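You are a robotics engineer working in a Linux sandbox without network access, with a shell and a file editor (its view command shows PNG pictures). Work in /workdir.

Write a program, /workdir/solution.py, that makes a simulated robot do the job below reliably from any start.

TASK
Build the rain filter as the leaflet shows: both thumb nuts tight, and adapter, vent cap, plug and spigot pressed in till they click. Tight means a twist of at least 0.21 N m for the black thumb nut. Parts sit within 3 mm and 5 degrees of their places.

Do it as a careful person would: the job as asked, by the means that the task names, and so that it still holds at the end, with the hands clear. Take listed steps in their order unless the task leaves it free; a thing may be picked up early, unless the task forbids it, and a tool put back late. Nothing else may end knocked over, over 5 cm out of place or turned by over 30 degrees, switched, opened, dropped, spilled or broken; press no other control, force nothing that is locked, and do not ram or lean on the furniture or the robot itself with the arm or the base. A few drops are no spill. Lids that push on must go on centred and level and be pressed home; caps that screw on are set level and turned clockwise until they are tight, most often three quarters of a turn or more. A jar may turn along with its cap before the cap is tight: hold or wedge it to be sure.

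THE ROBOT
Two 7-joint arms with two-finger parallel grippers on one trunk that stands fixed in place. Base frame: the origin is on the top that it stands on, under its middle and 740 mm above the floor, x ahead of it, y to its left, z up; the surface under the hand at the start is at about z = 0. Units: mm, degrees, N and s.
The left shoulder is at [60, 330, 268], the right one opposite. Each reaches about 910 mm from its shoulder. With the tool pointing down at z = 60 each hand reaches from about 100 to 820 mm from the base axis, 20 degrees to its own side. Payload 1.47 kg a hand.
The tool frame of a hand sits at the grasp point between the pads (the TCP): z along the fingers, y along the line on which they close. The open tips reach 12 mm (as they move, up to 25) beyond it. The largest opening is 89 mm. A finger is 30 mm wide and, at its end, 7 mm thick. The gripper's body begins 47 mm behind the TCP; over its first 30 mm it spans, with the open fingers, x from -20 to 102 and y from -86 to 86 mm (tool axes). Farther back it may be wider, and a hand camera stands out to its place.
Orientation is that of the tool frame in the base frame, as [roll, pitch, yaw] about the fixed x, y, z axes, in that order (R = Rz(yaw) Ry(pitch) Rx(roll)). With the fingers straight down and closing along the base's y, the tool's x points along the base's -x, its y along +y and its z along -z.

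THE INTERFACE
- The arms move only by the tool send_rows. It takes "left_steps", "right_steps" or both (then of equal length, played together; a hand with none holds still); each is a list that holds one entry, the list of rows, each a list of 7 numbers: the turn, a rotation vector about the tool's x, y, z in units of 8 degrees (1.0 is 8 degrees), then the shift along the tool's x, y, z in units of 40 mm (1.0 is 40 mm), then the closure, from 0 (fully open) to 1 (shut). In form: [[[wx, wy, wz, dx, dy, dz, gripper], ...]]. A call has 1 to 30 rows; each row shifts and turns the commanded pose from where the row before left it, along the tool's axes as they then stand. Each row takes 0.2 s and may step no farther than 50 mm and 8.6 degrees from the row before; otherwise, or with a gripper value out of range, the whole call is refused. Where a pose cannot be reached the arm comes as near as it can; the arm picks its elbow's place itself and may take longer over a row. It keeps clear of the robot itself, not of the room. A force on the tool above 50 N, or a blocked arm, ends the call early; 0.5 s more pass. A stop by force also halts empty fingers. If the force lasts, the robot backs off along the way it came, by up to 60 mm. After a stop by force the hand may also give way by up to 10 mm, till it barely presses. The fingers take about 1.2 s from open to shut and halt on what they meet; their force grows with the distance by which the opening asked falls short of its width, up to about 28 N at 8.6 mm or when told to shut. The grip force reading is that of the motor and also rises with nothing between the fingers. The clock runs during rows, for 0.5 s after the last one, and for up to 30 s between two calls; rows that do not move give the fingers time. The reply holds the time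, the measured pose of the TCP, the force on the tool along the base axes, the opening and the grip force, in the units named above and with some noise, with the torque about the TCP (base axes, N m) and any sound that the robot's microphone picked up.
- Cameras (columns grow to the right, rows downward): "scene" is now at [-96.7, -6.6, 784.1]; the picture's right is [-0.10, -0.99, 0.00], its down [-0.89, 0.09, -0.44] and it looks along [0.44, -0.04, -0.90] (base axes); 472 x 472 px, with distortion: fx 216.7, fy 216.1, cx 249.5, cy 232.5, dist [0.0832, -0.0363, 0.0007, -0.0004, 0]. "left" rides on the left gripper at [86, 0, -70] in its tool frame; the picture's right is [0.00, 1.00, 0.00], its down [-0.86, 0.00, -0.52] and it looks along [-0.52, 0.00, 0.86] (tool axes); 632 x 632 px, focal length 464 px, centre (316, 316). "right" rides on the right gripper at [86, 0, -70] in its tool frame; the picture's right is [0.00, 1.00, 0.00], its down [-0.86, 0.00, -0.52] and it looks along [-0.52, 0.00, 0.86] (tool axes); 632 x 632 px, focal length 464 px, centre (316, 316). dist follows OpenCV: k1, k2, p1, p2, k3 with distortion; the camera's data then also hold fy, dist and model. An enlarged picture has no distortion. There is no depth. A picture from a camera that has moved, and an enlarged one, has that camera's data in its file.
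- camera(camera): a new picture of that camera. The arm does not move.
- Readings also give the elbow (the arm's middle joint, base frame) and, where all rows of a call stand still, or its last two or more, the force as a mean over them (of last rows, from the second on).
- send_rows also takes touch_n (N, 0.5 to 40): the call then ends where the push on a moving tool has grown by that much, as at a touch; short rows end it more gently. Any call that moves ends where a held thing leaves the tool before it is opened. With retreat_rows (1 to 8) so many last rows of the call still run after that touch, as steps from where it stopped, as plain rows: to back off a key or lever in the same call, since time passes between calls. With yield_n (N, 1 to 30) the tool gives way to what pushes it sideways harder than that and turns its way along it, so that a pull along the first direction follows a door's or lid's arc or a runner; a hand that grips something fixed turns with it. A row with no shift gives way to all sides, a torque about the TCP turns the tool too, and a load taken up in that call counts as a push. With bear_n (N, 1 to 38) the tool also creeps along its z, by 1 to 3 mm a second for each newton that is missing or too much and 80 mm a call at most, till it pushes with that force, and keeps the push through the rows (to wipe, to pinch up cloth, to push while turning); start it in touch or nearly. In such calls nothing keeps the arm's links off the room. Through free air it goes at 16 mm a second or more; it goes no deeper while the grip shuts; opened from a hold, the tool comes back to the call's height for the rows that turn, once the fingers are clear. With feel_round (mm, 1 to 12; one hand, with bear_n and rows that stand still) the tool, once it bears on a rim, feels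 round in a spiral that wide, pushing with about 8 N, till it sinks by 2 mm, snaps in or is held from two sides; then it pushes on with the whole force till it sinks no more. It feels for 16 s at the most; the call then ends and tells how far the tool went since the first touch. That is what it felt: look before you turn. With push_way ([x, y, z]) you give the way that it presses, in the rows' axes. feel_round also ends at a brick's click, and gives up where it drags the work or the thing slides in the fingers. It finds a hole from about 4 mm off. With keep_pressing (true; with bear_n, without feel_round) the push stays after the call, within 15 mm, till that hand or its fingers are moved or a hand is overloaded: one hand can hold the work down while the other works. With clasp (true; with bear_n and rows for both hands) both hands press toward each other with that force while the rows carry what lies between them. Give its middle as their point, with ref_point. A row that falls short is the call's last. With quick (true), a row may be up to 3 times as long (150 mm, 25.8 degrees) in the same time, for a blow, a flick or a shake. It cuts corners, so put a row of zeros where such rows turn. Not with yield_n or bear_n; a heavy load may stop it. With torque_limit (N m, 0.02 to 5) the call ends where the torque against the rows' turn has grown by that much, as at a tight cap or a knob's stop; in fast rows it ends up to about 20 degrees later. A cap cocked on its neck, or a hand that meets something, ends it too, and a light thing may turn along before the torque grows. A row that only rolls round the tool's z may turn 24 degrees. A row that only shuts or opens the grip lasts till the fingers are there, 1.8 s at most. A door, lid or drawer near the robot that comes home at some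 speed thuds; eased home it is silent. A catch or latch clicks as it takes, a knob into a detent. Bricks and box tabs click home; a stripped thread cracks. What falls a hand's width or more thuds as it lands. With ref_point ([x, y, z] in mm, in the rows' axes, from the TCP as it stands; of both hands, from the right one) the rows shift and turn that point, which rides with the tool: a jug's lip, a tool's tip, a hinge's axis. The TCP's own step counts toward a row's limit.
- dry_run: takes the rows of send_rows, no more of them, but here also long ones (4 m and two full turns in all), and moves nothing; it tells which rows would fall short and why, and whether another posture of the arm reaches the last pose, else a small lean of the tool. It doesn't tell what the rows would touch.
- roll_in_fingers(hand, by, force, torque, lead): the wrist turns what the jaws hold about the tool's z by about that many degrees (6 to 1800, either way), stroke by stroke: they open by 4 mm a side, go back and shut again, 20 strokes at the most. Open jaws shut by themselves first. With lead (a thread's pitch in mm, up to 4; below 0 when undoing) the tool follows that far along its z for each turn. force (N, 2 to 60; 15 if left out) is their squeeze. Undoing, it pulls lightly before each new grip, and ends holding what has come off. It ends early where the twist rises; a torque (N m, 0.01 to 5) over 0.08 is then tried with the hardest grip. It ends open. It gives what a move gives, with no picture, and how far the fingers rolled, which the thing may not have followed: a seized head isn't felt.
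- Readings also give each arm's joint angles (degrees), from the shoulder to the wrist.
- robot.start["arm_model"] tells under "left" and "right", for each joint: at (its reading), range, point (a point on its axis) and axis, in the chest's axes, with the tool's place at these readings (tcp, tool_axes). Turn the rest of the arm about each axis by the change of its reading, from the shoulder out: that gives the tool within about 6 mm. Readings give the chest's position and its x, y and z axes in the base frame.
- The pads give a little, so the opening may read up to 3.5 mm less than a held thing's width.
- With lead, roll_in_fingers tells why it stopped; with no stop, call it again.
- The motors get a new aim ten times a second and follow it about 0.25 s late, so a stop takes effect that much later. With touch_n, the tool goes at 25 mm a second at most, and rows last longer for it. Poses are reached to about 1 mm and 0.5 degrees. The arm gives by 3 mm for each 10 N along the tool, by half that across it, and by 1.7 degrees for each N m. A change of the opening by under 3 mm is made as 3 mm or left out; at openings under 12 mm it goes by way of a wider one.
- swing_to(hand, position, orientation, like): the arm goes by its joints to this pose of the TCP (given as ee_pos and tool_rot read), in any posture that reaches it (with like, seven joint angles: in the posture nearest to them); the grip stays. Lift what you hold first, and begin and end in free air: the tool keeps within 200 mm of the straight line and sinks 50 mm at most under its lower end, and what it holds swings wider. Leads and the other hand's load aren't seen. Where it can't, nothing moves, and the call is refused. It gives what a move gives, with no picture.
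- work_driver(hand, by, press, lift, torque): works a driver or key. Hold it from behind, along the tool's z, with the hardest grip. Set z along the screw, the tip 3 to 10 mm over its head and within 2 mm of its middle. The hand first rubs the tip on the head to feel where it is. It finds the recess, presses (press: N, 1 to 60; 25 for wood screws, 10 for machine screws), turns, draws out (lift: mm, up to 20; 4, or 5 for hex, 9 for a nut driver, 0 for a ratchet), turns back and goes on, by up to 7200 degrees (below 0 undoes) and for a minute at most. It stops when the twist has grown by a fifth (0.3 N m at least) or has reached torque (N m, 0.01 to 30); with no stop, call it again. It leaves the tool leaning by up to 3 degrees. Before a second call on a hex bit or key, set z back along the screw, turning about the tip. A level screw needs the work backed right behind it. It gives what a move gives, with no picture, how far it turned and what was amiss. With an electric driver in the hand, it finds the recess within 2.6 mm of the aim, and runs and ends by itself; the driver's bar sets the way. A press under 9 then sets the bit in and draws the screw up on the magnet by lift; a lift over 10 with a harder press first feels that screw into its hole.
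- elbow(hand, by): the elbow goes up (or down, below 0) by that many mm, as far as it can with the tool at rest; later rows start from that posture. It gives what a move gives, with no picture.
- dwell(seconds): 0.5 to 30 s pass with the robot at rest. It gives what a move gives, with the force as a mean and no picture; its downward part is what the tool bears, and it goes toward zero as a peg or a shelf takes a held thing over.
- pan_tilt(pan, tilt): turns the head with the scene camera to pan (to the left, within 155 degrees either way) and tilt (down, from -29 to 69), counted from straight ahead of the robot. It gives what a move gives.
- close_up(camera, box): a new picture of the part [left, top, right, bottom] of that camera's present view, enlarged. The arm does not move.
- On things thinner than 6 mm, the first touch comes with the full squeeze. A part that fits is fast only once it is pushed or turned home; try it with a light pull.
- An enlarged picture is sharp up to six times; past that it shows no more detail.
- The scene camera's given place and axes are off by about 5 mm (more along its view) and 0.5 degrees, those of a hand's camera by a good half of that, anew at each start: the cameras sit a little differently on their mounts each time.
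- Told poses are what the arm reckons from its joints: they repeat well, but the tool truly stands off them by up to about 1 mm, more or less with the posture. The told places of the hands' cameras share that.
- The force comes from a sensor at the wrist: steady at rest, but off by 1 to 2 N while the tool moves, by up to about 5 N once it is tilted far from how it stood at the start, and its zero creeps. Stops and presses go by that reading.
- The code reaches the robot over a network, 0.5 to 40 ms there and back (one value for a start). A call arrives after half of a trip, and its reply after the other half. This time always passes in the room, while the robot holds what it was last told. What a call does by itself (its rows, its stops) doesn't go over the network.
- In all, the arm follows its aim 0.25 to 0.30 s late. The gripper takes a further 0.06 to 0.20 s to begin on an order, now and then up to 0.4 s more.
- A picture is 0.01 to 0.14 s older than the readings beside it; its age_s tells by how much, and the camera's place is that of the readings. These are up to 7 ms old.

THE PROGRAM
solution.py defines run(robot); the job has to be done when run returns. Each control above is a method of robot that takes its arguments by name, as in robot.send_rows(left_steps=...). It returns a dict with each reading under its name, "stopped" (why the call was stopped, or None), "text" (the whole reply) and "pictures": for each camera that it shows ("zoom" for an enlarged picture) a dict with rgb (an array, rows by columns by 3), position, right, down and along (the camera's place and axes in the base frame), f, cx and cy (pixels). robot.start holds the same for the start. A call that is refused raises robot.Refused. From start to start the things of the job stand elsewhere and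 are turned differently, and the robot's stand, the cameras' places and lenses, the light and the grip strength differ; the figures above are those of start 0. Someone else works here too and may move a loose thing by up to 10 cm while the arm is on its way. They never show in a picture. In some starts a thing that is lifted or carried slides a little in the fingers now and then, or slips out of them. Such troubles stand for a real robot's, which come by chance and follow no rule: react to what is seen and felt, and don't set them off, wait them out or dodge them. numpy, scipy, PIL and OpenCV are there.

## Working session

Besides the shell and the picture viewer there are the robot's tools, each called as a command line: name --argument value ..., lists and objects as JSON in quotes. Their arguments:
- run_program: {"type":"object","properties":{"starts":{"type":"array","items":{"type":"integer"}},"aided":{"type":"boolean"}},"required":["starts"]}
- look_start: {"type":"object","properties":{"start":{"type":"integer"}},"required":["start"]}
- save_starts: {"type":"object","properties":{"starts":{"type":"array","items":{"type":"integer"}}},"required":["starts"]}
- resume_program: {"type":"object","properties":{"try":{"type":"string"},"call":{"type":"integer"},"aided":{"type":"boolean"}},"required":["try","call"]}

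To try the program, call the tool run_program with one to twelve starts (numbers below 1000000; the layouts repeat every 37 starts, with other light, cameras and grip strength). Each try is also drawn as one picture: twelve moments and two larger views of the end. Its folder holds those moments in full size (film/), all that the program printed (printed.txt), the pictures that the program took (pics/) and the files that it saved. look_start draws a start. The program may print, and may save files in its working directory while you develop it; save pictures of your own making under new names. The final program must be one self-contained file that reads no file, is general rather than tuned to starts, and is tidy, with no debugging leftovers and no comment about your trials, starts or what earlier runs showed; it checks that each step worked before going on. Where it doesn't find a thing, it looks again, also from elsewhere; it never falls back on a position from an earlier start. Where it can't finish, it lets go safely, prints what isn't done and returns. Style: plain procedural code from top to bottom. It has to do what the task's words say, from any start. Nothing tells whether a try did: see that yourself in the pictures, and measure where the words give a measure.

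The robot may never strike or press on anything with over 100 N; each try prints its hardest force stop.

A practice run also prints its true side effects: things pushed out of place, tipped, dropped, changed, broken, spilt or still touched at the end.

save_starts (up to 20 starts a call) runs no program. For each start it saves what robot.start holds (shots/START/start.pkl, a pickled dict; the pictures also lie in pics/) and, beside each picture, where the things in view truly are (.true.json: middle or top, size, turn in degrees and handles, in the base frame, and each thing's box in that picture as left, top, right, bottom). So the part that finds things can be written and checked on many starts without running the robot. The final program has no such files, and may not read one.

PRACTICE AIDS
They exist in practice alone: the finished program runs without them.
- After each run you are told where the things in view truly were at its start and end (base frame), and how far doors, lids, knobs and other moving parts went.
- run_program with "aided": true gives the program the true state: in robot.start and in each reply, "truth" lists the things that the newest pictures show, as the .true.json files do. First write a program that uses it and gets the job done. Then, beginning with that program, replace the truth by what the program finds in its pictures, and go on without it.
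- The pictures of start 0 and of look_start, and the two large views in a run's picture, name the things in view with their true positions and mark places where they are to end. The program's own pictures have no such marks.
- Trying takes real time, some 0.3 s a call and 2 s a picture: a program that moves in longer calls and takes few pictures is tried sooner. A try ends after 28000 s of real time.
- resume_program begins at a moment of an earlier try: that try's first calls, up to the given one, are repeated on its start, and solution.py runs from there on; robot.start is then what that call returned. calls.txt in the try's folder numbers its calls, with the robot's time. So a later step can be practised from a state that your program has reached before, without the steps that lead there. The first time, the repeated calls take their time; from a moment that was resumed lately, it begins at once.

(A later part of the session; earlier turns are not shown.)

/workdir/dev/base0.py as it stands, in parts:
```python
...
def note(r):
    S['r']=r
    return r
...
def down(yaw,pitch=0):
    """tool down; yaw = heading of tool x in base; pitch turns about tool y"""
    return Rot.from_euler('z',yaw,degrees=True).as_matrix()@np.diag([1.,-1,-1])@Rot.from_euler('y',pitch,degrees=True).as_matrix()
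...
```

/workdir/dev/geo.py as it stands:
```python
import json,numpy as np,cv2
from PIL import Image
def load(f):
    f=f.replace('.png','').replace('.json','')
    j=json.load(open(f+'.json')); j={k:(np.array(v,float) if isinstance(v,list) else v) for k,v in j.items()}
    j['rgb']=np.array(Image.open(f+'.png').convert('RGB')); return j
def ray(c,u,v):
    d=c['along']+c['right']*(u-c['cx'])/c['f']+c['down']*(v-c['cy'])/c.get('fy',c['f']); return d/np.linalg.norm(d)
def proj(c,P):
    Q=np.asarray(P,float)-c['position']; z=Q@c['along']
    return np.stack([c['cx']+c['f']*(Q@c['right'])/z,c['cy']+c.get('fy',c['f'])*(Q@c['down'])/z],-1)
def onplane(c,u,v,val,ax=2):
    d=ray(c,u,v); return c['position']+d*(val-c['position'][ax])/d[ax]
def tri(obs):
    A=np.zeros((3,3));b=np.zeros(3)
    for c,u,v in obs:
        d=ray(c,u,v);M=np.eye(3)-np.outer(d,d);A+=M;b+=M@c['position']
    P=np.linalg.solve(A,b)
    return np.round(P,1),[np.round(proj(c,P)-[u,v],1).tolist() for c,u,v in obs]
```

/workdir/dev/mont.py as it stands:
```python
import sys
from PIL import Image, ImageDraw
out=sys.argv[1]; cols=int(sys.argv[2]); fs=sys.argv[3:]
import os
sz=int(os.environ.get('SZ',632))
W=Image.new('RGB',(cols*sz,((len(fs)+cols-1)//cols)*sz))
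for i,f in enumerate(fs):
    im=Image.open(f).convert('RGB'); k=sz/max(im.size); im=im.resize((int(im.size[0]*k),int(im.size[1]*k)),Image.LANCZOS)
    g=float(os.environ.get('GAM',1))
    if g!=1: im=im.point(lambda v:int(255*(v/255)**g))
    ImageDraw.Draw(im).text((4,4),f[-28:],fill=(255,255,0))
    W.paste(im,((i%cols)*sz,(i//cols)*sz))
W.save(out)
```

View /workdir/v/a.png

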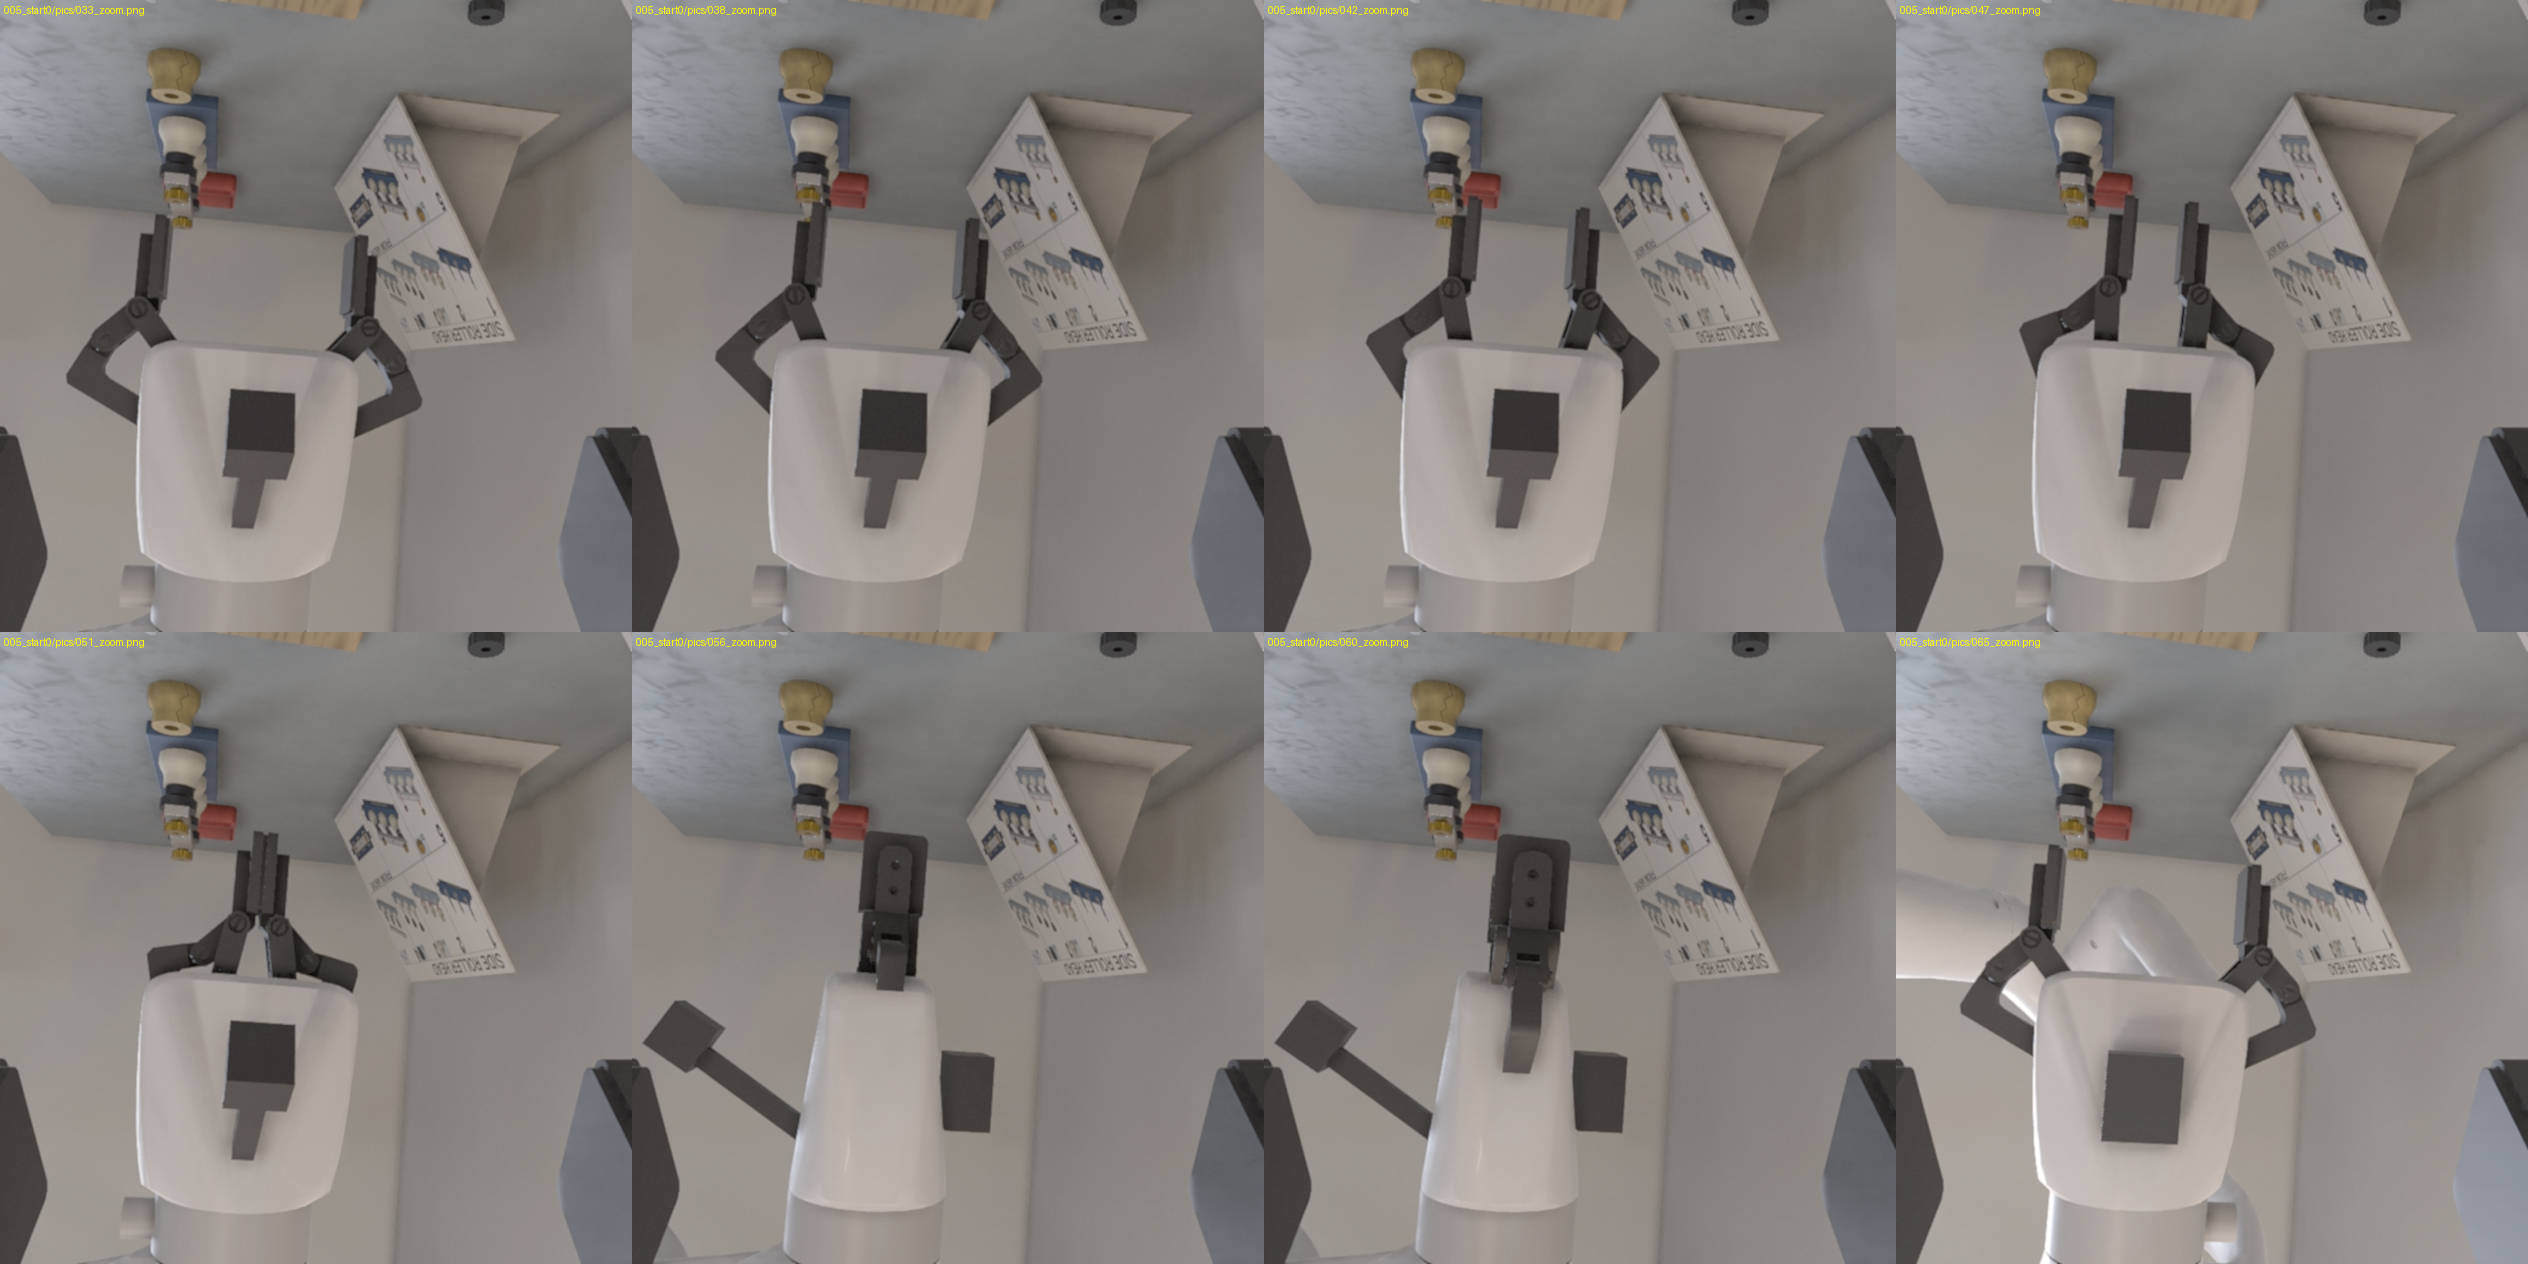

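View /workdir/v/b.png

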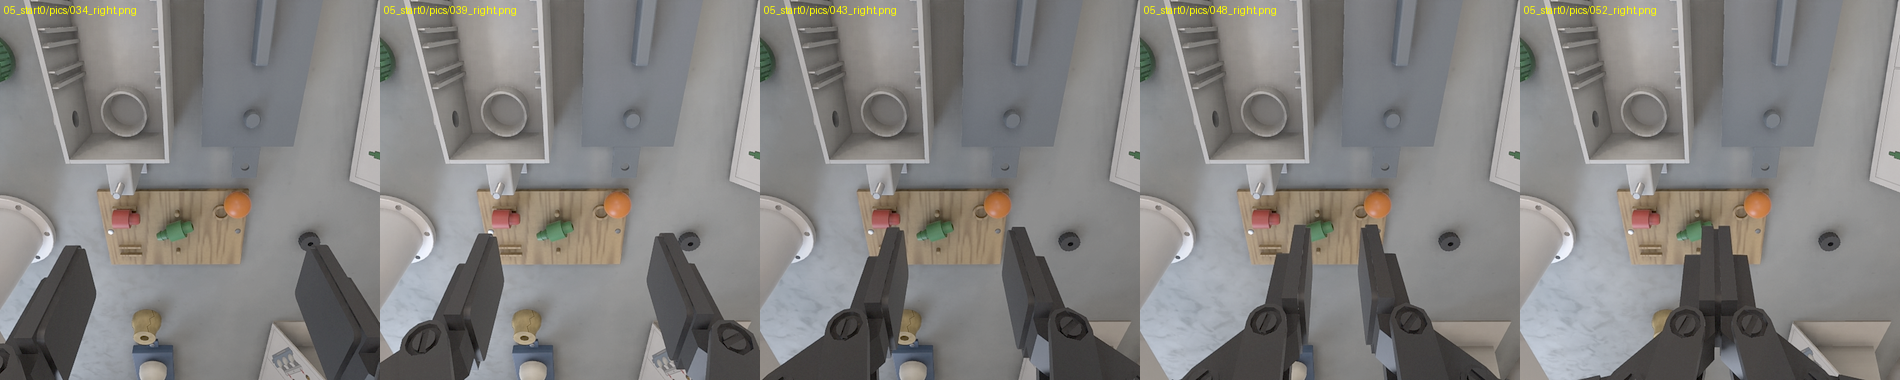

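```bash
cd /workdir; cat >> dev/geo.py <<'EOF'
def rect(c,O,U,V,ur,vr,k=4,grid=10,gam=0.6):
    """picture of the plane O+u*U+v*V, u to the right, v downward"""
    us=np.arange(ur[0],ur[1],1/k);vs=np.arange(vr[0],vr[1],1/k)
    P=np.asarray(O,float)+us[None,:,None]*np.asarray(U,float)+vs[:,None,None]*np.asarray(V,float)
    q=proj(c,P).astype(np.float32)-0.5
    im=cv2.remap(c['rgb'],q[...,0],q[...,1],cv2.INTER_CUBIC)
    im=(255*(im/255.)**gam).astype(np.uint8)
    ov=im.copy()
    for u in range(int(np.ceil(ur[0]/grid))*grid,int(ur[1]),grid):
        x=int(round((u-ur[0])*k));cv2.line(ov,(x,0),(x,im.shape[0]),(255,255,0) if u%(5*grid)==0 else (0,255,255),1)
    for v in range(int(np.ceil(vr[0]/grid))*grid,int(vr[1]),grid):
        y=int(round((v-vr[0])*k));cv2.line(ov,(0,y),(im.shape[1],y),(255,255,0) if v%(5*grid)==0 else (0,255,255),1)
    im=cv2.addWeighted(im,0.7,ov,0.3,0)
    for u in range(int(np.ceil(ur[0]/grid/2))*grid*2,int(ur[1]),grid*2): cv2.putText(im,str(u),(int((u-ur[0])*k)-8,12),0,0.4,(255,0,0),1)
    for v in range(int(np.ceil(vr[0]/grid/2))*grid*2,int(vr[1]),grid*2): cv2.putText(im,str(v),(0,int((v-vr[0])*k)+4),0,0.4,(255,0,0),1)
    return im
EOF
cat > /tmp/m.py <<'EOF'
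import sys; sys.path.insert(0,'dev')
from geo import *
from scipy.spatial.transform import Rotation as Rot
log=json.load(open('runs/005_start0/log.json'))
ims=[]
for n,l in zip([33,38,42,47,51,56,60,65],log):
    c=load(f'runs/005_start0/pics/{n:03d}_zoom'); R=Rot.from_euler('xyz',l[1],degrees=True).as_matrix()
    if n in(56,60): ims.append(rect(c,l[0],R[:,0],R[:,2],(-80,120),(-180,35),3))
    else: ims.append(rect(c,l[0],R[:,1],R[:,2],(-100,100),(-180,35),3))
Image.fromarray(np.vstack([np.hstack(ims[:3]),np.hstack([ims[3],ims[4],ims[5]])])).save('v/a.png')
EOF
python3 /tmp/m.py
```

```text
(no output)
```

View /workdir/v/a.png

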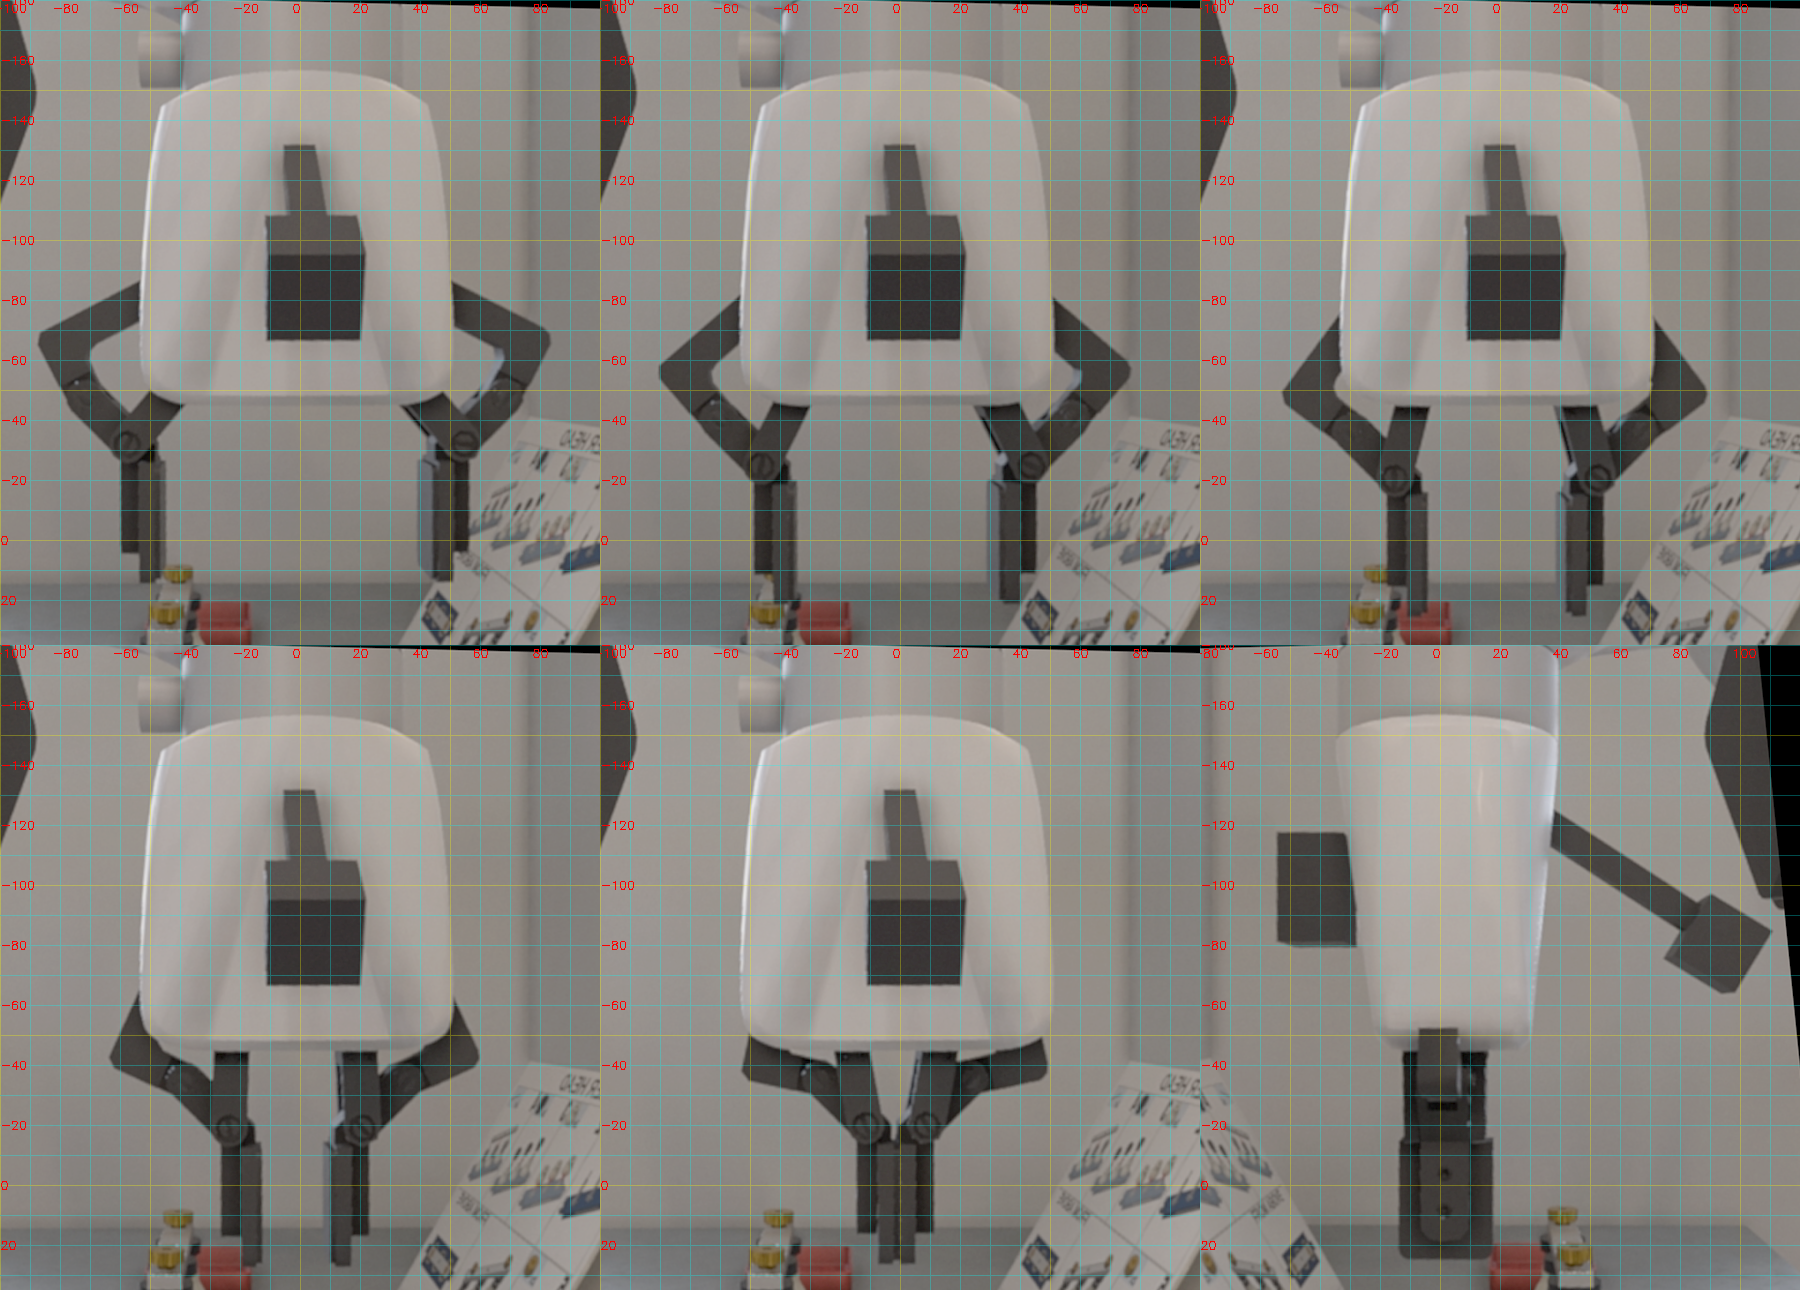

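```bash
cd /workdir; cat dev/base0.py > solution.py; cat >> solution.py <<'EOF'
import json
def sw(robot,hand,p,R,like=None):
    kw={} if like is None else dict(like=like)
    try:
        r=note(robot.swing_to(hand=hand,position=[float(v) for v in p],orientation=[float(v) for v in Rot.from_matrix(R).as_euler('xyz',degrees=True)],**kw))
        print(hand,r[hand+'_ee_pos'],r[hand+'_joint angles'],r['time_s'])
    except robot.Refused as e: print('refused',e)
def run(robot):
    note(robot.start); t=time.time()
    sw(robot,'left',[330,330,330],down(180),[0,-40,0,130,0,90,-170])
    R=down(-20,-50)
    sw(robot,'right',[330,-130,300],R)
    note(robot.dwell(seconds=1)); robot.camera(camera='right')
    sw(robot,'right',[330,-130,300],down(-20,-10))
    note(robot.dwell(seconds=1)); robot.camera(camera='right')
    sw(robot,'right',[330,-130,400],down(-20,-80))
    note(robot.dwell(seconds=1)); robot.camera(camera='right')
    sw(robot,'right',[330,-330,330],down(180),[0,-40,0,130,0,90,170])
    robot.pan_tilt(pan=0,tilt=69); robot.camera(camera='scene')
    robot.close_up(camera='scene',box=[150,100,330,280])
    sw(robot,'left',[60,330-260,330],down(90,-40))
    note(robot.dwell(seconds=1)); robot.camera(camera='left')
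    sw(robot,'left',[250,330,330],down(90,-55))
    note(robot.dwell(seconds=1)); robot.camera(camera='left')
    sw(robot,'left',[100,600,430],down(90,-55))
    note(robot.dwell(seconds=1)); robot.camera(camera='left')
    print(time.time()-t)
EOF
```

```text
(no output)
```

run_program --starts '[0]'

```text
start 0: the program ran to its end; ended at 32 s after 23 calls; force stops 0; side effects: none; picture: runs/006_start0/film.png
truly, at the start (base frame, mm): weir plate middle [365.0, 200.0, 44.0], turned -90.0 degrees; coarse screen middle [365.0, 158.0, 44.0], turned -90.0 degrees; fine screen middle [365.0, 242.0, 44.0], turned -90.0 degrees; leaf basket middle [116.0, -92.0, 36.0], turned 15.0 degrees; float ball middle [392.0, -268.0, 26.0], turned -138.0 degrees; filter lid middle [390.0, -60.0, 64.0], turned -90.0 degrees; black thumb nut middle [510.0, -347.0, 8.0], turned 134.0 degrees; black thumb nut middle [190.0, -85.0, 8.0], turned -107.0 degrees; downspout adapter middle [127.0, 223.0, 22.0], turned -59.0 degrees; vent cap middle [45.0, -172.0, 10.0], turned -71.0 degrees; drain plug middle [242.0, -292.0, 25.0], turned -90.0 degrees; hose spigot middle [307.0, -318.0, 21.0], turned -68.0 degrees; filter leaflet middle [607.0, -22.0, 133.0], turned -81.0 degrees; cracked roller middle [245.0, -550.0, 20.0], turned -90.0 degrees
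truly, at the end (base frame, mm): weir plate middle [365.0, 200.0, 44.0], turned -90.0 degrees; coarse screen middle [365.0, 158.0, 44.0], turned -90.0 degrees; fine screen middle [365.0, 242.0, 44.0], turned -90.0 degrees; leaf basket middle [116.0, -92.0, 36.0], turned 15.0 degrees; float ball middle [392.0, -268.0, 26.0], turned -138.0 degrees; filter lid middle [390.0, -60.0, 64.0], turned -90.0 degrees; black thumb nut middle [510.0, -347.0, 8.0], turned 134.0 degrees; black thumb nut middle [190.0, -85.0, 8.0], turned -107.0 degrees; downspout adapter middle [127.0, 223.0, 22.0], turned -59.0 degrees; vent cap middle [45.0, -172.0, 10.0], turned -71.0 degrees; drain plug middle [242.0, -292.0, 25.0], turned -90.0 degrees; hose spigot middle [307.0, -318.0, 21.0], turned -68.0 degrees; cracked roller middle [245.0, -550.0, 20.0], turned -90.0 degrees; brass thumb nut middle [250.0, -685.0, 113.0], turned -90.0 degrees; steel roller middle [250.0, -685.0, 78.0], turned 90.0 degrees
left [329.5, 330.2, 329.7] [10.0, -41.4, -6.8, 135.0, -4.4, 86.4, -175.0] 1.9
right [330.1, -130.3, 299.6] [25.9, 1.8, -10.8, 109.6, 28.3, 110.2, 34.9] 6.1
right [330.4, -129.9, 300.5] [20.0, -23.0, 9.1, 126.4, 11.1, 83.3, 46.1] 8.9
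right [330.3, -129.8, 400.4] [-23.2, 18.0, 37.6, 95.4, 42.5, 133.0, 50.6] 12.1
right [330.1, -329.8, 329.9] [-8.9, -41.4, 5.9, 135.1, 4.1, 86.2, 175.3] 16.8
left [60.0, 69.7, 329.7] [102.9, -85.1, -7.3, 166.6, -15.9, 59.0, -167.1] 20.5
left [249.9, 330.4, 329.9] [-1.1, -49.1, -36.3, 145.3, 23.9, 100.3, 68.7] 27.4
left [99.7, 599.9, 429.5] [-64.9, 7.6, -23.4, 82.4, 6.4, 145.6, 3.8] 30.9
28.179676055908203
```

```bash
cd /workdir; cat runs/006_start0/printed.txt | cut -c1-300; GAM=0.7 python3 dev/mont.py v/a.png 4 $(ls runs/006_start0/pics/*.png | tail -n +4)
```

```text
left [329.5, 330.2, 329.7] [10.0, -41.4, -6.8, 135.0, -4.4, 86.4, -175.0] 1.9
right [330.1, -130.3, 299.6] [25.9, 1.8, -10.8, 109.6, 28.3, 110.2, 34.9] 6.1
right [330.4, -129.9, 300.5] [20.0, -23.0, 9.1, 126.4, 11.1, 83.3, 46.1] 8.9
right [330.3, -129.8, 400.4] [-23.2, 18.0, 37.6, 95.4, 42.5, 133.0, 50.6] 12.1
right [330.1, -329.8, 329.9] [-8.9, -41.4, 5.9, 135.1, 4.1, 86.2, 175.3] 16.8
left [60.0, 69.7, 329.7] [102.9, -85.1, -7.3, 166.6, -15.9, 59.0, -167.1] 20.5
left [249.9, 330.4, 329.9] [-1.1, -49.1, -36.3, 145.3, 23.9, 100.3, 68.7] 27.4
left [99.7, 599.9, 429.5] [-64.9, 7.6, -23.4, 82.4, 6.4, 145.6, 3.8] 30.9
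28.179676055908203
```

View /workdir/v/a.png

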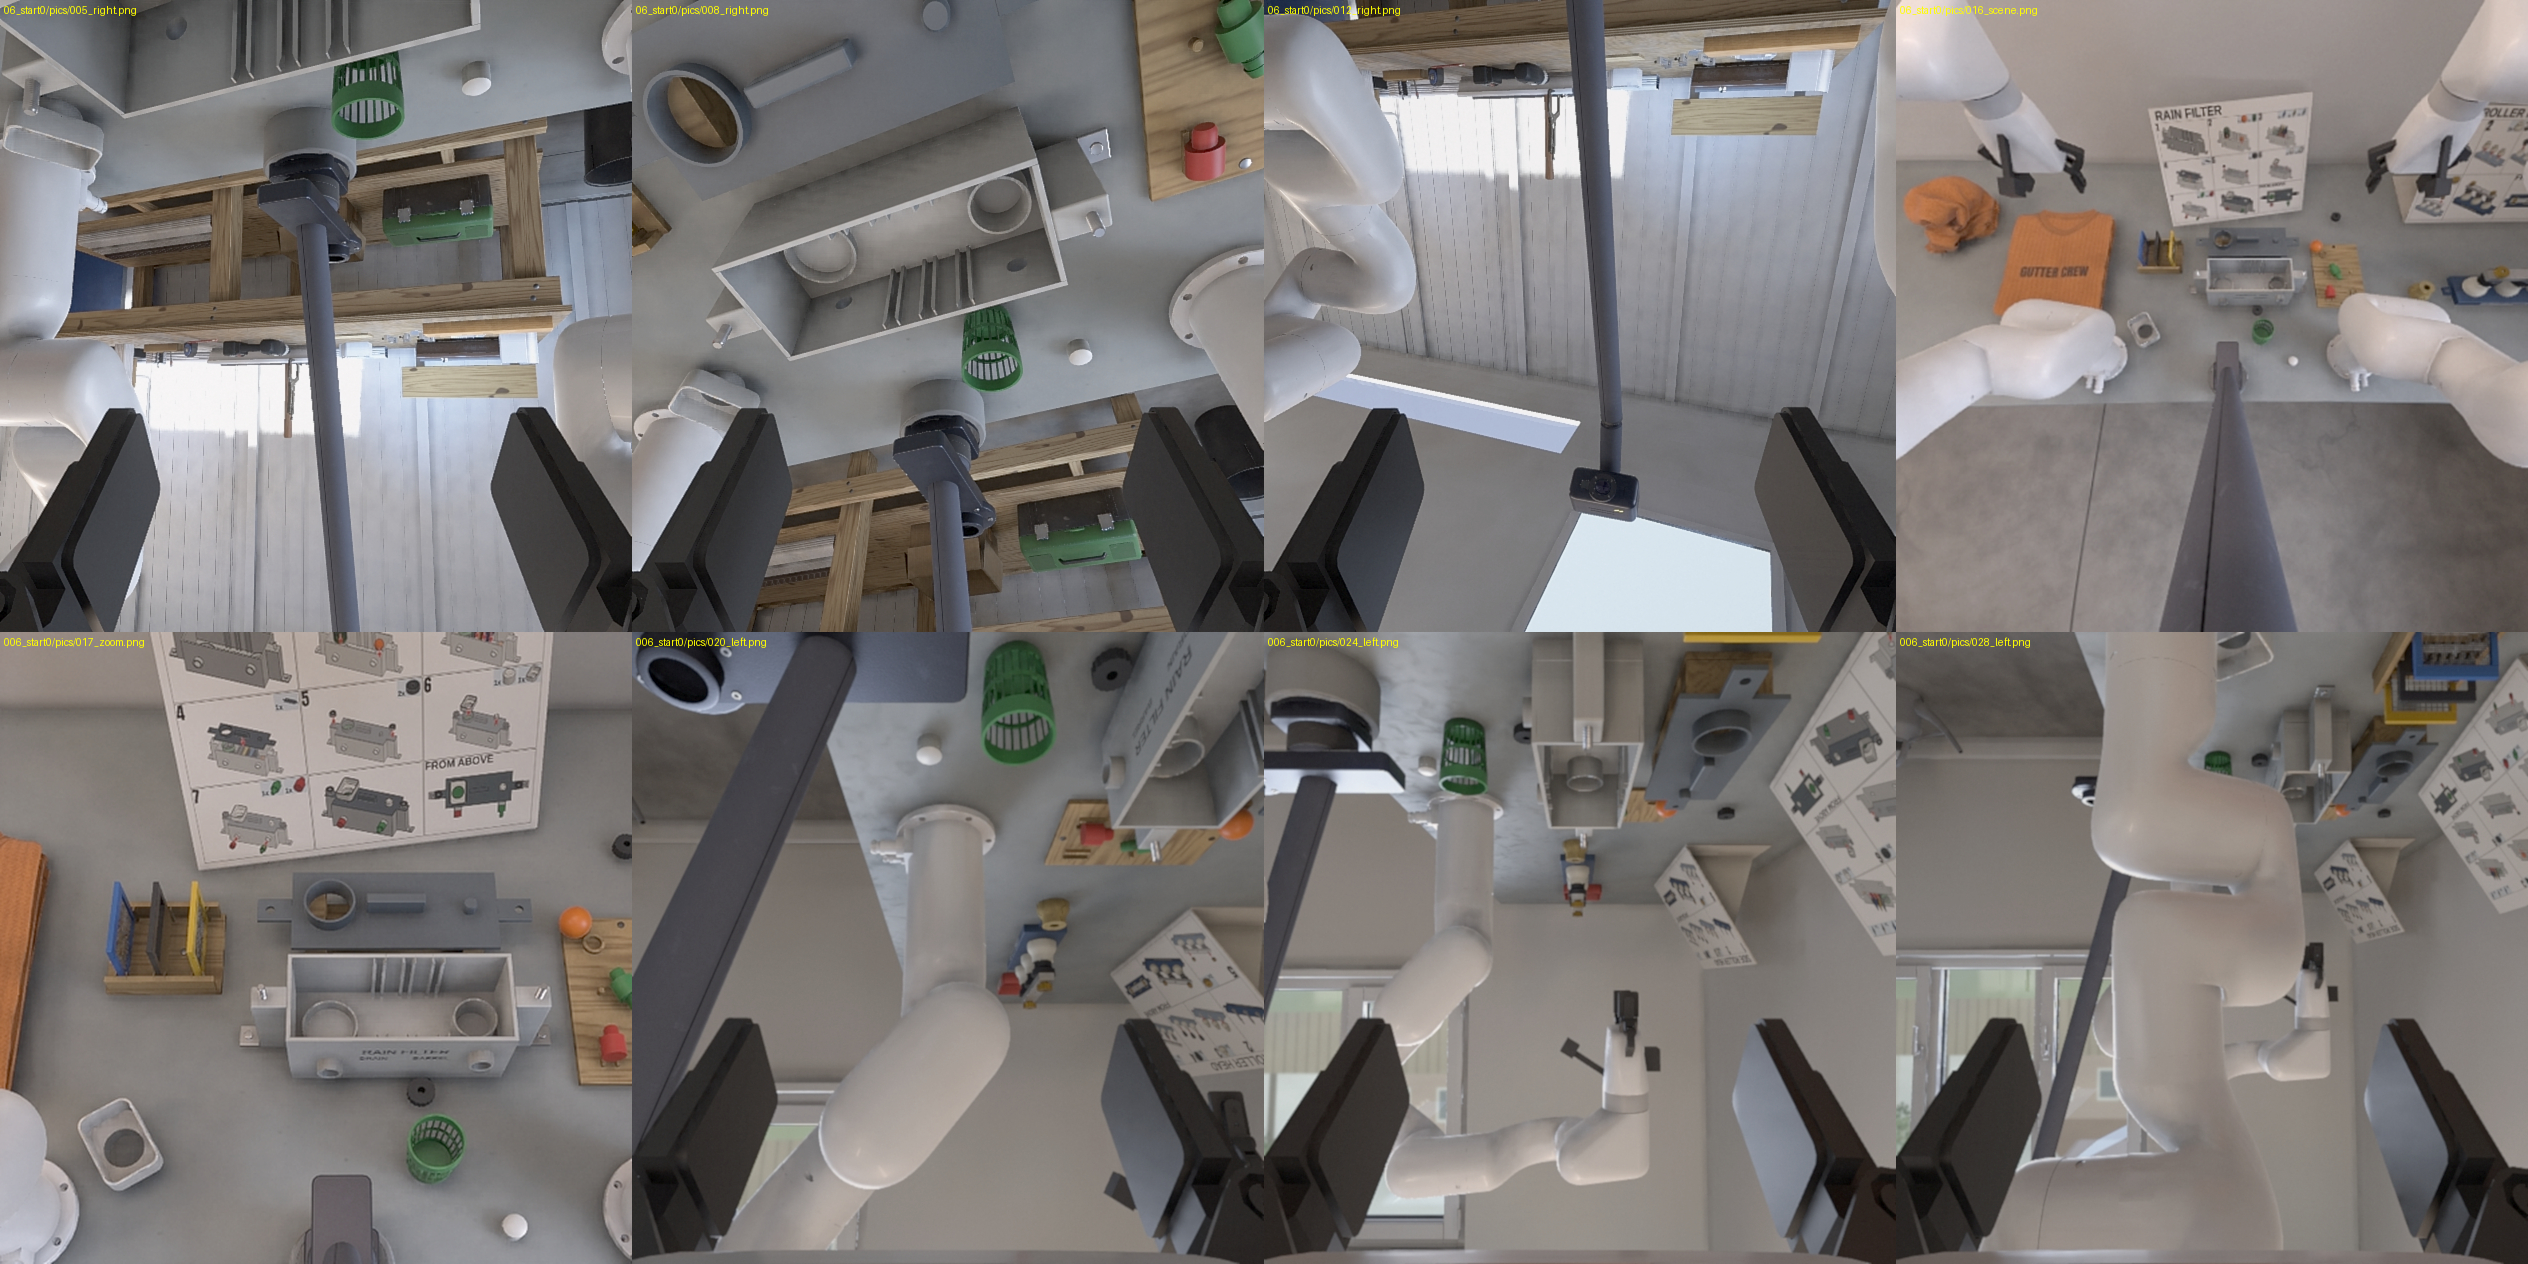

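```bash
cd /workdir; mkdir -p src; cat > src/a_geometry.py <<'EOF'
import cv2
import numpy as np
from scipy import ndimage
from scipy.optimize import least_squares
from scipy.spatial.transform import Rotation

UP = np.array([0.0, 0.0, 1.0])


# ---------------------------------------------------------------- poses (4 x 4, mm and degrees)

def frame(place=(0, 0, 0), axes=None):
    pose = np.eye(4)
    pose[:3, 3] = place
    if axes is not None:
        pose[:3, :3] = axes
    return pose


def shift(x=0.0, y=0.0, z=0.0):
    return frame((x, y, z))


def turn(x=0.0, y=0.0, z=0.0):
    """The pose that turns by this rotation vector."""
    return frame(axes=cv2.Rodrigues(np.radians([float(x), float(y), float(z)]))[0])


def inverse(pose):
    return frame(-pose[:3, :3].T @ pose[:3, 3], pose[:3, :3].T)


def carry(pose, points):
    return np.asarray(points, float) @ pose[:3, :3].T + pose[:3, 3]


def turn_of(pose):
    return np.degrees(Rotation.from_matrix(pose[:3, :3]).as_rotvec())


def nudged(pose, by):
    """The pose shifted by by[:3] and turned by by[3:], both in its own axes."""
    return pose @ shift(*by[:3]) @ turn(*by[3:])


def unit(v):
    return v / np.maximum(np.linalg.norm(v, axis=-1, keepdims=True), 1e-9)


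def heading(v):
    return np.degrees(np.arctan2(v[1], v[0]))


# ---------------------------------------------------------------- shapes: lists of prisms

def prism(half_x, half_y, low, high, corner=0.0, wall=0.0, at=None, edges=True):
    """An upright prism on a rounded rectangle; hollow if it has a wall."""
    at = np.eye(4) if at is None else at
    return dict(half=np.array([half_x, half_y, (high - low) / 2]), corner=corner, wall=wall,
                at=at @ shift(z=(low + high) / 2), edges=edges)


def block(xs, ys, zs, **more):
    middle = shift(np.mean(xs), np.mean(ys))
    return prism(np.ptp(xs) / 2, np.ptp(ys) / 2, min(zs), max(zs), at=middle, **more)


def rod(radius, low, high, bore=0.0, **more):
    return prism(radius, radius, low, high, radius, radius - bore if bore else 0.0, **more)


def placed(shape, pose):
    return [dict(solid, at=pose @ solid["at"]) for solid in shape]


def distance(shape, points):
    """Signed distance of each point from the shape."""
    points = np.asarray(points, np.float32)
    nearest = np.full(points.shape[:-1], 1e3, np.float32)
    for solid in shape:
        at = solid["at"].astype(np.float32)
        local = np.abs((points - at[:3, 3]) @ at[:3, :3]) - solid["half"].astype(np.float32)
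        x, y, z = local[..., 0] + solid["corner"], local[..., 1] + solid["corner"], local[..., 2]
        side = np.hypot(np.maximum(x, 0), np.maximum(y, 0)) + np.minimum(np.maximum(x, y), 0) - solid["corner"]
        if solid["wall"]:
            side = np.abs(side + solid["wall"] / 2) - solid["wall"] / 2
        away = np.hypot(np.maximum(side, 0), np.maximum(z, 0)) + np.minimum(np.maximum(side, z), 0)
        nearest = np.minimum(nearest, away)
    return nearest


def loop(half_x, half_y, corner, step):
    """Points and tangents round a rounded rectangle."""
    points, tangents = [], []
    for k in range(4):
        out = np.array([np.cos(k * np.pi / 2), np.sin(k * np.pi / 2)])
        along = np.array([-out[1], out[0]])
        reach, span = ((half_x, half_y - corner), (half_y, half_x - corner))[k % 2]
        count = int(round(2 * span / step))
        for s in (np.arange(count) + 0.5) / max(count, 1) * 2 - 1:
            points.append(out * reach + along * span * s)
            tangents.append(along)
        count = int(np.ceil(corner * np.pi / 2 / step))
        for a in (np.arange(count) + 0.5) / max(count, 1) * np.pi / 2:
            points.append(out * (reach - corner + corner * np.cos(a)) + along * (span + corner * np.sin(a)))
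            tangents.append(along * np.cos(a) - out * np.sin(a))
    return np.reshape(points, (-1, 2)), np.reshape(tangents, (-1, 2))


def outline(shape, eye, step):
    """Points and tangents on the edges of a shape, and on its contours as seen from eye."""
    points, tangents = [], []
    for solid in shape:
        if not solid["edges"]:
            continue
        (half_x, half_y, half_z), corner, wall = solid["half"], solid["corner"], solid["wall"]
        seen_from = carry(inverse(solid["at"]), eye)
        own, ways = [], []
        if solid["edges"] == "ball":
            far = np.linalg.norm(seen_from)
            ring, way = loop(*[half_x * np.sqrt(1 - (half_x / far) ** 2)] * 3, step)
            across = unit(np.cross(seen_from, [0.6, 0.8, 0.0]))
            plane = np.array([across, np.cross(seen_from / far, across)])
            own, ways = [ring @ plane + seen_from * (half_x / far) ** 2], [way @ plane]
        else:
            for inset in (0.0, wall) if wall else (0.0,):
                ring, way = loop(half_x - inset, half_y - inset, max(corner - inset, 0), step)
                for z in {"top": [half_z], "sides": []}.get(solid["edges"], [-half_z, half_z]):
                    own.append(np.c_[ring, np.full(len(ring), z)])
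                    ways.append(np.c_[way, np.zeros(len(ring))])
            posts = []
            if corner == 0:
                posts = [(half_x * a, half_y * b) for a in (-1, 1) for b in (-1, 1)]
            elif corner == half_x == half_y and np.hypot(*seen_from[:2]) > corner:
                graze = np.arccos(corner / np.hypot(*seen_from[:2]))
                bearing = np.arctan2(seen_from[1], seen_from[0])
                posts = [(corner * np.cos(a), corner * np.sin(a)) for a in (bearing - graze, bearing + graze)]
            count = int(round(2 * half_z / step)) if solid["edges"] != "top" else 0
            for post in posts if count else []:
                own.append(np.c_[np.tile(post, (count, 1)), ((np.arange(count) + 0.5) / count * 2 - 1) * half_z])
                ways.append(np.tile(UP, (count, 1)))
        if own:
            points.append(carry(solid["at"], np.vstack(own)))
            tangents.append(np.vstack(ways) @ solid["at"][:3, :3].T)
    return np.vstack(points), np.vstack(tangents)


def in_sight(points, eye, shape):
    """Which points the shape does not hide from eye."""
    way = unit(eye - points)
    whole = np.linalg.norm(eye - points, axis=1)
    gone = np.full(len(points), 0.6)
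    free = np.ones(len(points), bool)
    for k in range(26):
        active = np.flatnonzero(free & (gone < whole - 5))
        if not len(active):
            break
        gap = distance(shape, points[active] + way[active] * gone[active, None])
        free[active] = gap > -0.08
        gone[active] += np.maximum(gap, 0.6 + 0.12 * k)
    return free
EOF
cat > dev/calib0.py <<'EOF'
# bundle adjustment of camera mount and fixture dimensions on start 0
import sys; sys.path[:0]=['dev','src']
from a_geometry import *
import geo, pickle
from PIL import Image
def loadpic(f):
    c=geo.load(f); c['T']=frame(c['position'],np.c_[c['right'],c['down'],c['along']])
    im=np.log(c['rgb'].astype(np.float32)+20); c['img']=cv2.GaussianBlur(im,(0,0),0.8); return c
def pj(c,P,D=np.eye(4)):
    Q=carry(inverse(c['T']@D),P); return Q[:,:2]/Q[:,2:]*c['f']+[c['cx'],c['cy']]
def find(c,q,n,reach):
    s=np.arange(-reach-1,reach+1.01,0.5)
    xy=(q[:,None]+n[:,None]*s[None,:,None]-0.5).astype(np.float32)
    t=np.c_[-n[:,1],n[:,0]].astype(np.float32)
    pr=sum(cv2.remap(c['img'],xy[...,0]+k*t[:,:1],xy[...,1]+k*t[:,1:],cv2.INTER_LINEAR) for k in(-1.5,0,1.5))/3
    g=np.linalg.norm(pr[:,2:]-pr[:,:-2],axis=2); s=s[1:-1]
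    pk=(g[:,1:-1]>=g[:,2:])&(g[:,1:-1]>g[:,:-2])
    w=g[:,1:-1]*pk*np.exp(-0.5*(s[1:-1]/reach)**2)
    i=w.argmax(1)+1; r=np.arange(len(q)); a,b,d=g[r,i-1],g[r,i],g[r,i+1]
    off=s[i]+0.25*(a-d)/np.minimum(a-2*b+d,-1e-9)
    return off,w.max(1)
D0=dict(hx=49,hy=114,top=92,wall=4,by=72,br=29.5,bw=2.5,bz=26,fy=-82,fr=22.5,fw=2.2,fz=42,floor=16,lz=53,lx=49,ly=114,holey=137,holer=5,cy=72,cr=28,cw=3,cz=69,ny=-82,nr=8,nz=63,X=260,
 sy=137,sr=4,sz=108,py=149,pz=92,px=14,dz=44,dy=72,ez=60,ey=-82,pr=12,pb=8,pl=11)
def model(d):
    H=[prism(d['hx'],d['hy'],0,d['top'],wall=d['wall'],edges='top'),
       rod(d['br'],0,d['bz'],d['br']-d['bw'],at=shift(0,d['by']),edges='top'),rod(d['fr'],0,d['fz'],d['fr']-d['fw'],at=shift(0,d['fy']),edges='top'),
       prism(d['hx']-d['wall'],d['hy']-d['wall'],0,d['floor'],edges='top')]
    for s in(-1,1):
        H+=[rod(d['sr'],d['pz'],d['sz'],at=shift(0,s*d['sy'])),block((-d['px'],d['px']),(s*d['hy'],s*d['py']),(0,d['pz']),edges='top')]
    for y,z in((d['dy'],d['dz']),(d['ey'],d['ez'])):
        H+=[rod(d['pr'],-1,d['pl'],d['pb'],at=shift(-d['hx'],y,z)@turn(y=-90))]
    L=[prism(d['lx'],d['ly'],50,d['lz'],edges='top'),rod(d['cr'],51,d['cz'],d['cr']-d['cw'],at=shift(0,d['cy']),edges='top'),rod(d['nr'],51,d['nz'],at=shift(0,d['ny']),edges='top')]
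    for s in(-1,1): L+=[rod(d['holer'],50,d['lz'],at=shift(0,s*d['holey']),edges='top')]
    return placed(H,shift(d['X'],-60))+placed(L,shift(390,-60))
def overlay(c,shape,D,step=3,k=1):
    eye=(c['T']@D)[:3,3]; P,t=outline(shape,eye,step); P=P[in_sight(P,eye,shape)]
    im=cv2.resize((255*(c['rgb']/255.)**0.7).astype(np.uint8),None,fx=k,fy=k,interpolation=cv2.INTER_CUBIC)
    for u,v in pj(c,P,D)*k-0.5:
        if abs(u)<5000 and abs(v)<5000: cv2.circle(im,(int(round(u)),int(round(v))),1 if k>1 else 0,(255,0,0),-1)
    return im
def adjust(pics,model,d,keys,cal,free_cal=True,reaches=(10,7,5,3,2,2),step=3):
    x=np.r_[cal,[d[k] for k in keys]].astype(float); x0=x.copy()
    for reach in reaches:
        dd=dict(d,**dict(zip(keys,x[6:]))); D=nudged(np.eye(4),x[:6]); sh=model(dd); J=[];Rr=[]
        for c in pics:
            eye=(c['T']@D)[:3,3]; P,t=outline(sh,eye,step); q=pj(c,P,D)
            ok=in_sight(P,eye,sh)&(q>4).all(1)&(q<np.array(c['rgb'].shape[1::-1])-4).all(1)&(carry(inverse(c['T']),P)[:,2]>10)
            if ok.sum()<3: continue
            tt=unit(pj(c,P+t*0.1,D)-q); n=np.c_[-tt[:,1],tt[:,0]]
            off,w=find(c,q[ok],n[ok],reach*max(1,c['f']/900)); cols=[]
            for i in range(len(x)):
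                y=x.copy(); y[i]+=1e-3; P2=P
                if i>=6:
                    P2=outline(model(dict(d,**dict(zip(keys,y[6:])))),eye,step)[0]
                    if len(P2)!=len(P):
                        y[i]-=2e-3; P2=outline(model(dict(d,**dict(zip(keys,y[6:])))),eye,step)[0]
                        if len(P2)!=len(P): P2=P
                cols.append(((pj(c,P2,nudged(np.eye(4),y[:6]))-q)*n).sum(1)[ok]/(y[i]-x[i]))
            g=w>0.02; J.append(np.array(cols).T[g]); Rr.append(off[g])
        J=np.vstack(J);Rr=np.concatenate(Rr); dx=np.zeros(len(x))
        pri=np.r_[np.full(6,0.1 if free_cal else 1e4),np.full(len(keys),0.3)]
        for it in range(15):
            e=Rr-J@dx; w=1/(1+(e/max(0.6,reach/4))**2)
            dx=np.linalg.solve((J.T*w)@J+np.diag(pri**2),(J.T*w)@Rr-pri**2*(x-x0))
        x+=dx; print(reach,len(Rr),'med',np.median(np.abs(Rr-J@dx)).round(2),x[:6].round(2))
    return dict(d,**dict(zip(keys,x[6:]))),x[:6]
if __name__=='__main__':
    fs=[f'runs/004_start0/pics/{n}' for n in '005_right 006_zoom 010_right 011_zoom 017_right 018_zoom 024_right 025_zoom 030_right 031_zoom 034_right 035_zoom'.split()]+['runs/005_start0/pics/034_right','runs/006_start0/pics/008_right','runs/006_start0/pics/005_right']
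    pics=[loadpic(f) for f in fs]
    d,cal=adjust(pics,model,D0,['top','X'],np.zeros(6))
    d,cal=adjust(pics,model,d,list(D0),cal,reaches=(5,3,2,2))
    print({k:round(float(v),2) for k,v in d.items()}); pickle.dump((d,cal),open('dev/cal0.pkl','wb'))
    D=nudged(np.eye(4),cal)
    Image.fromarray(np.vstack([np.hstack([overlay(pics[i],model(d),D,1.5) for i in r]) for r in((1,3,7),(11,12,13))])).save('v/a.png')
EOF
time python3 dev/calib0.py
```

```text
10 13432 med 1.71 [-1.64 -1.6  -2.44  0.14  0.01  0.12]
7 13512 med 1.1 [-1.73 -1.69 -4.04  0.19 -0.02  0.14]
5 13474 med 0.84 [-1.7  -1.7  -4.37  0.19 -0.04  0.14]
3 13008 med 0.62 [-1.73 -1.7  -4.56  0.19 -0.03  0.14]
2 12157 med 0.51 [-1.77 -1.73 -4.67  0.19 -0.02  0.14]
2 12144 med 0.51 [-1.8  -1.73 -4.68  0.18 -0.02  0.14]
5 13478 med 0.36 [-1.81 -2.12 -5.13  0.08 -0.01  0.14]
3 13346 med 0.28 [-1.82 -2.09 -5.16  0.08 -0.01  0.13]
2 13241 med 0.26 [-1.84 -2.09 -5.15  0.08 -0.01  0.14]
2 13230 med 0.26 [-1.84 -2.09 -5.15  0.08 -0.    0.14]
{'hx': 48.99, 'hy': 114.02, 'top': 94.53, 'wall': 3.99, 'by': 71.97, 'br': 30.0, 'bw': 2.13, 'bz': 29.66, 'fy': -82.12, 'fr': 23.54, 'fw': 2.2, 'fz': 45.63, 'floor': 19.88, 'lz': 53.93, 'lx': 49.13, 'ly': 114.2, 'holey': 138.19, 'holer': 4.76, 'cy': 72.04, 'cr': 28.02, 'cw': 2.46, 'cz': 71.18, 'ny': -82.38, 'nr': 6.68, 'nz': 66.05, 'X': 259.79, 'sy': 138.52, 'sr': 3.78, 'sz': 107.37, 'py': 149.9, 'pz': 93.75, 'px': 11.74, 'dz': 41.8, 'dy': 71.88, 'ez': 59.72, 'ey': -82.08, 'pr': 13.01, 'pb': 9.64, 'pl': 11.99}
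real	0m28.937s
user	0m28.163s
sys	0m0.331s
```

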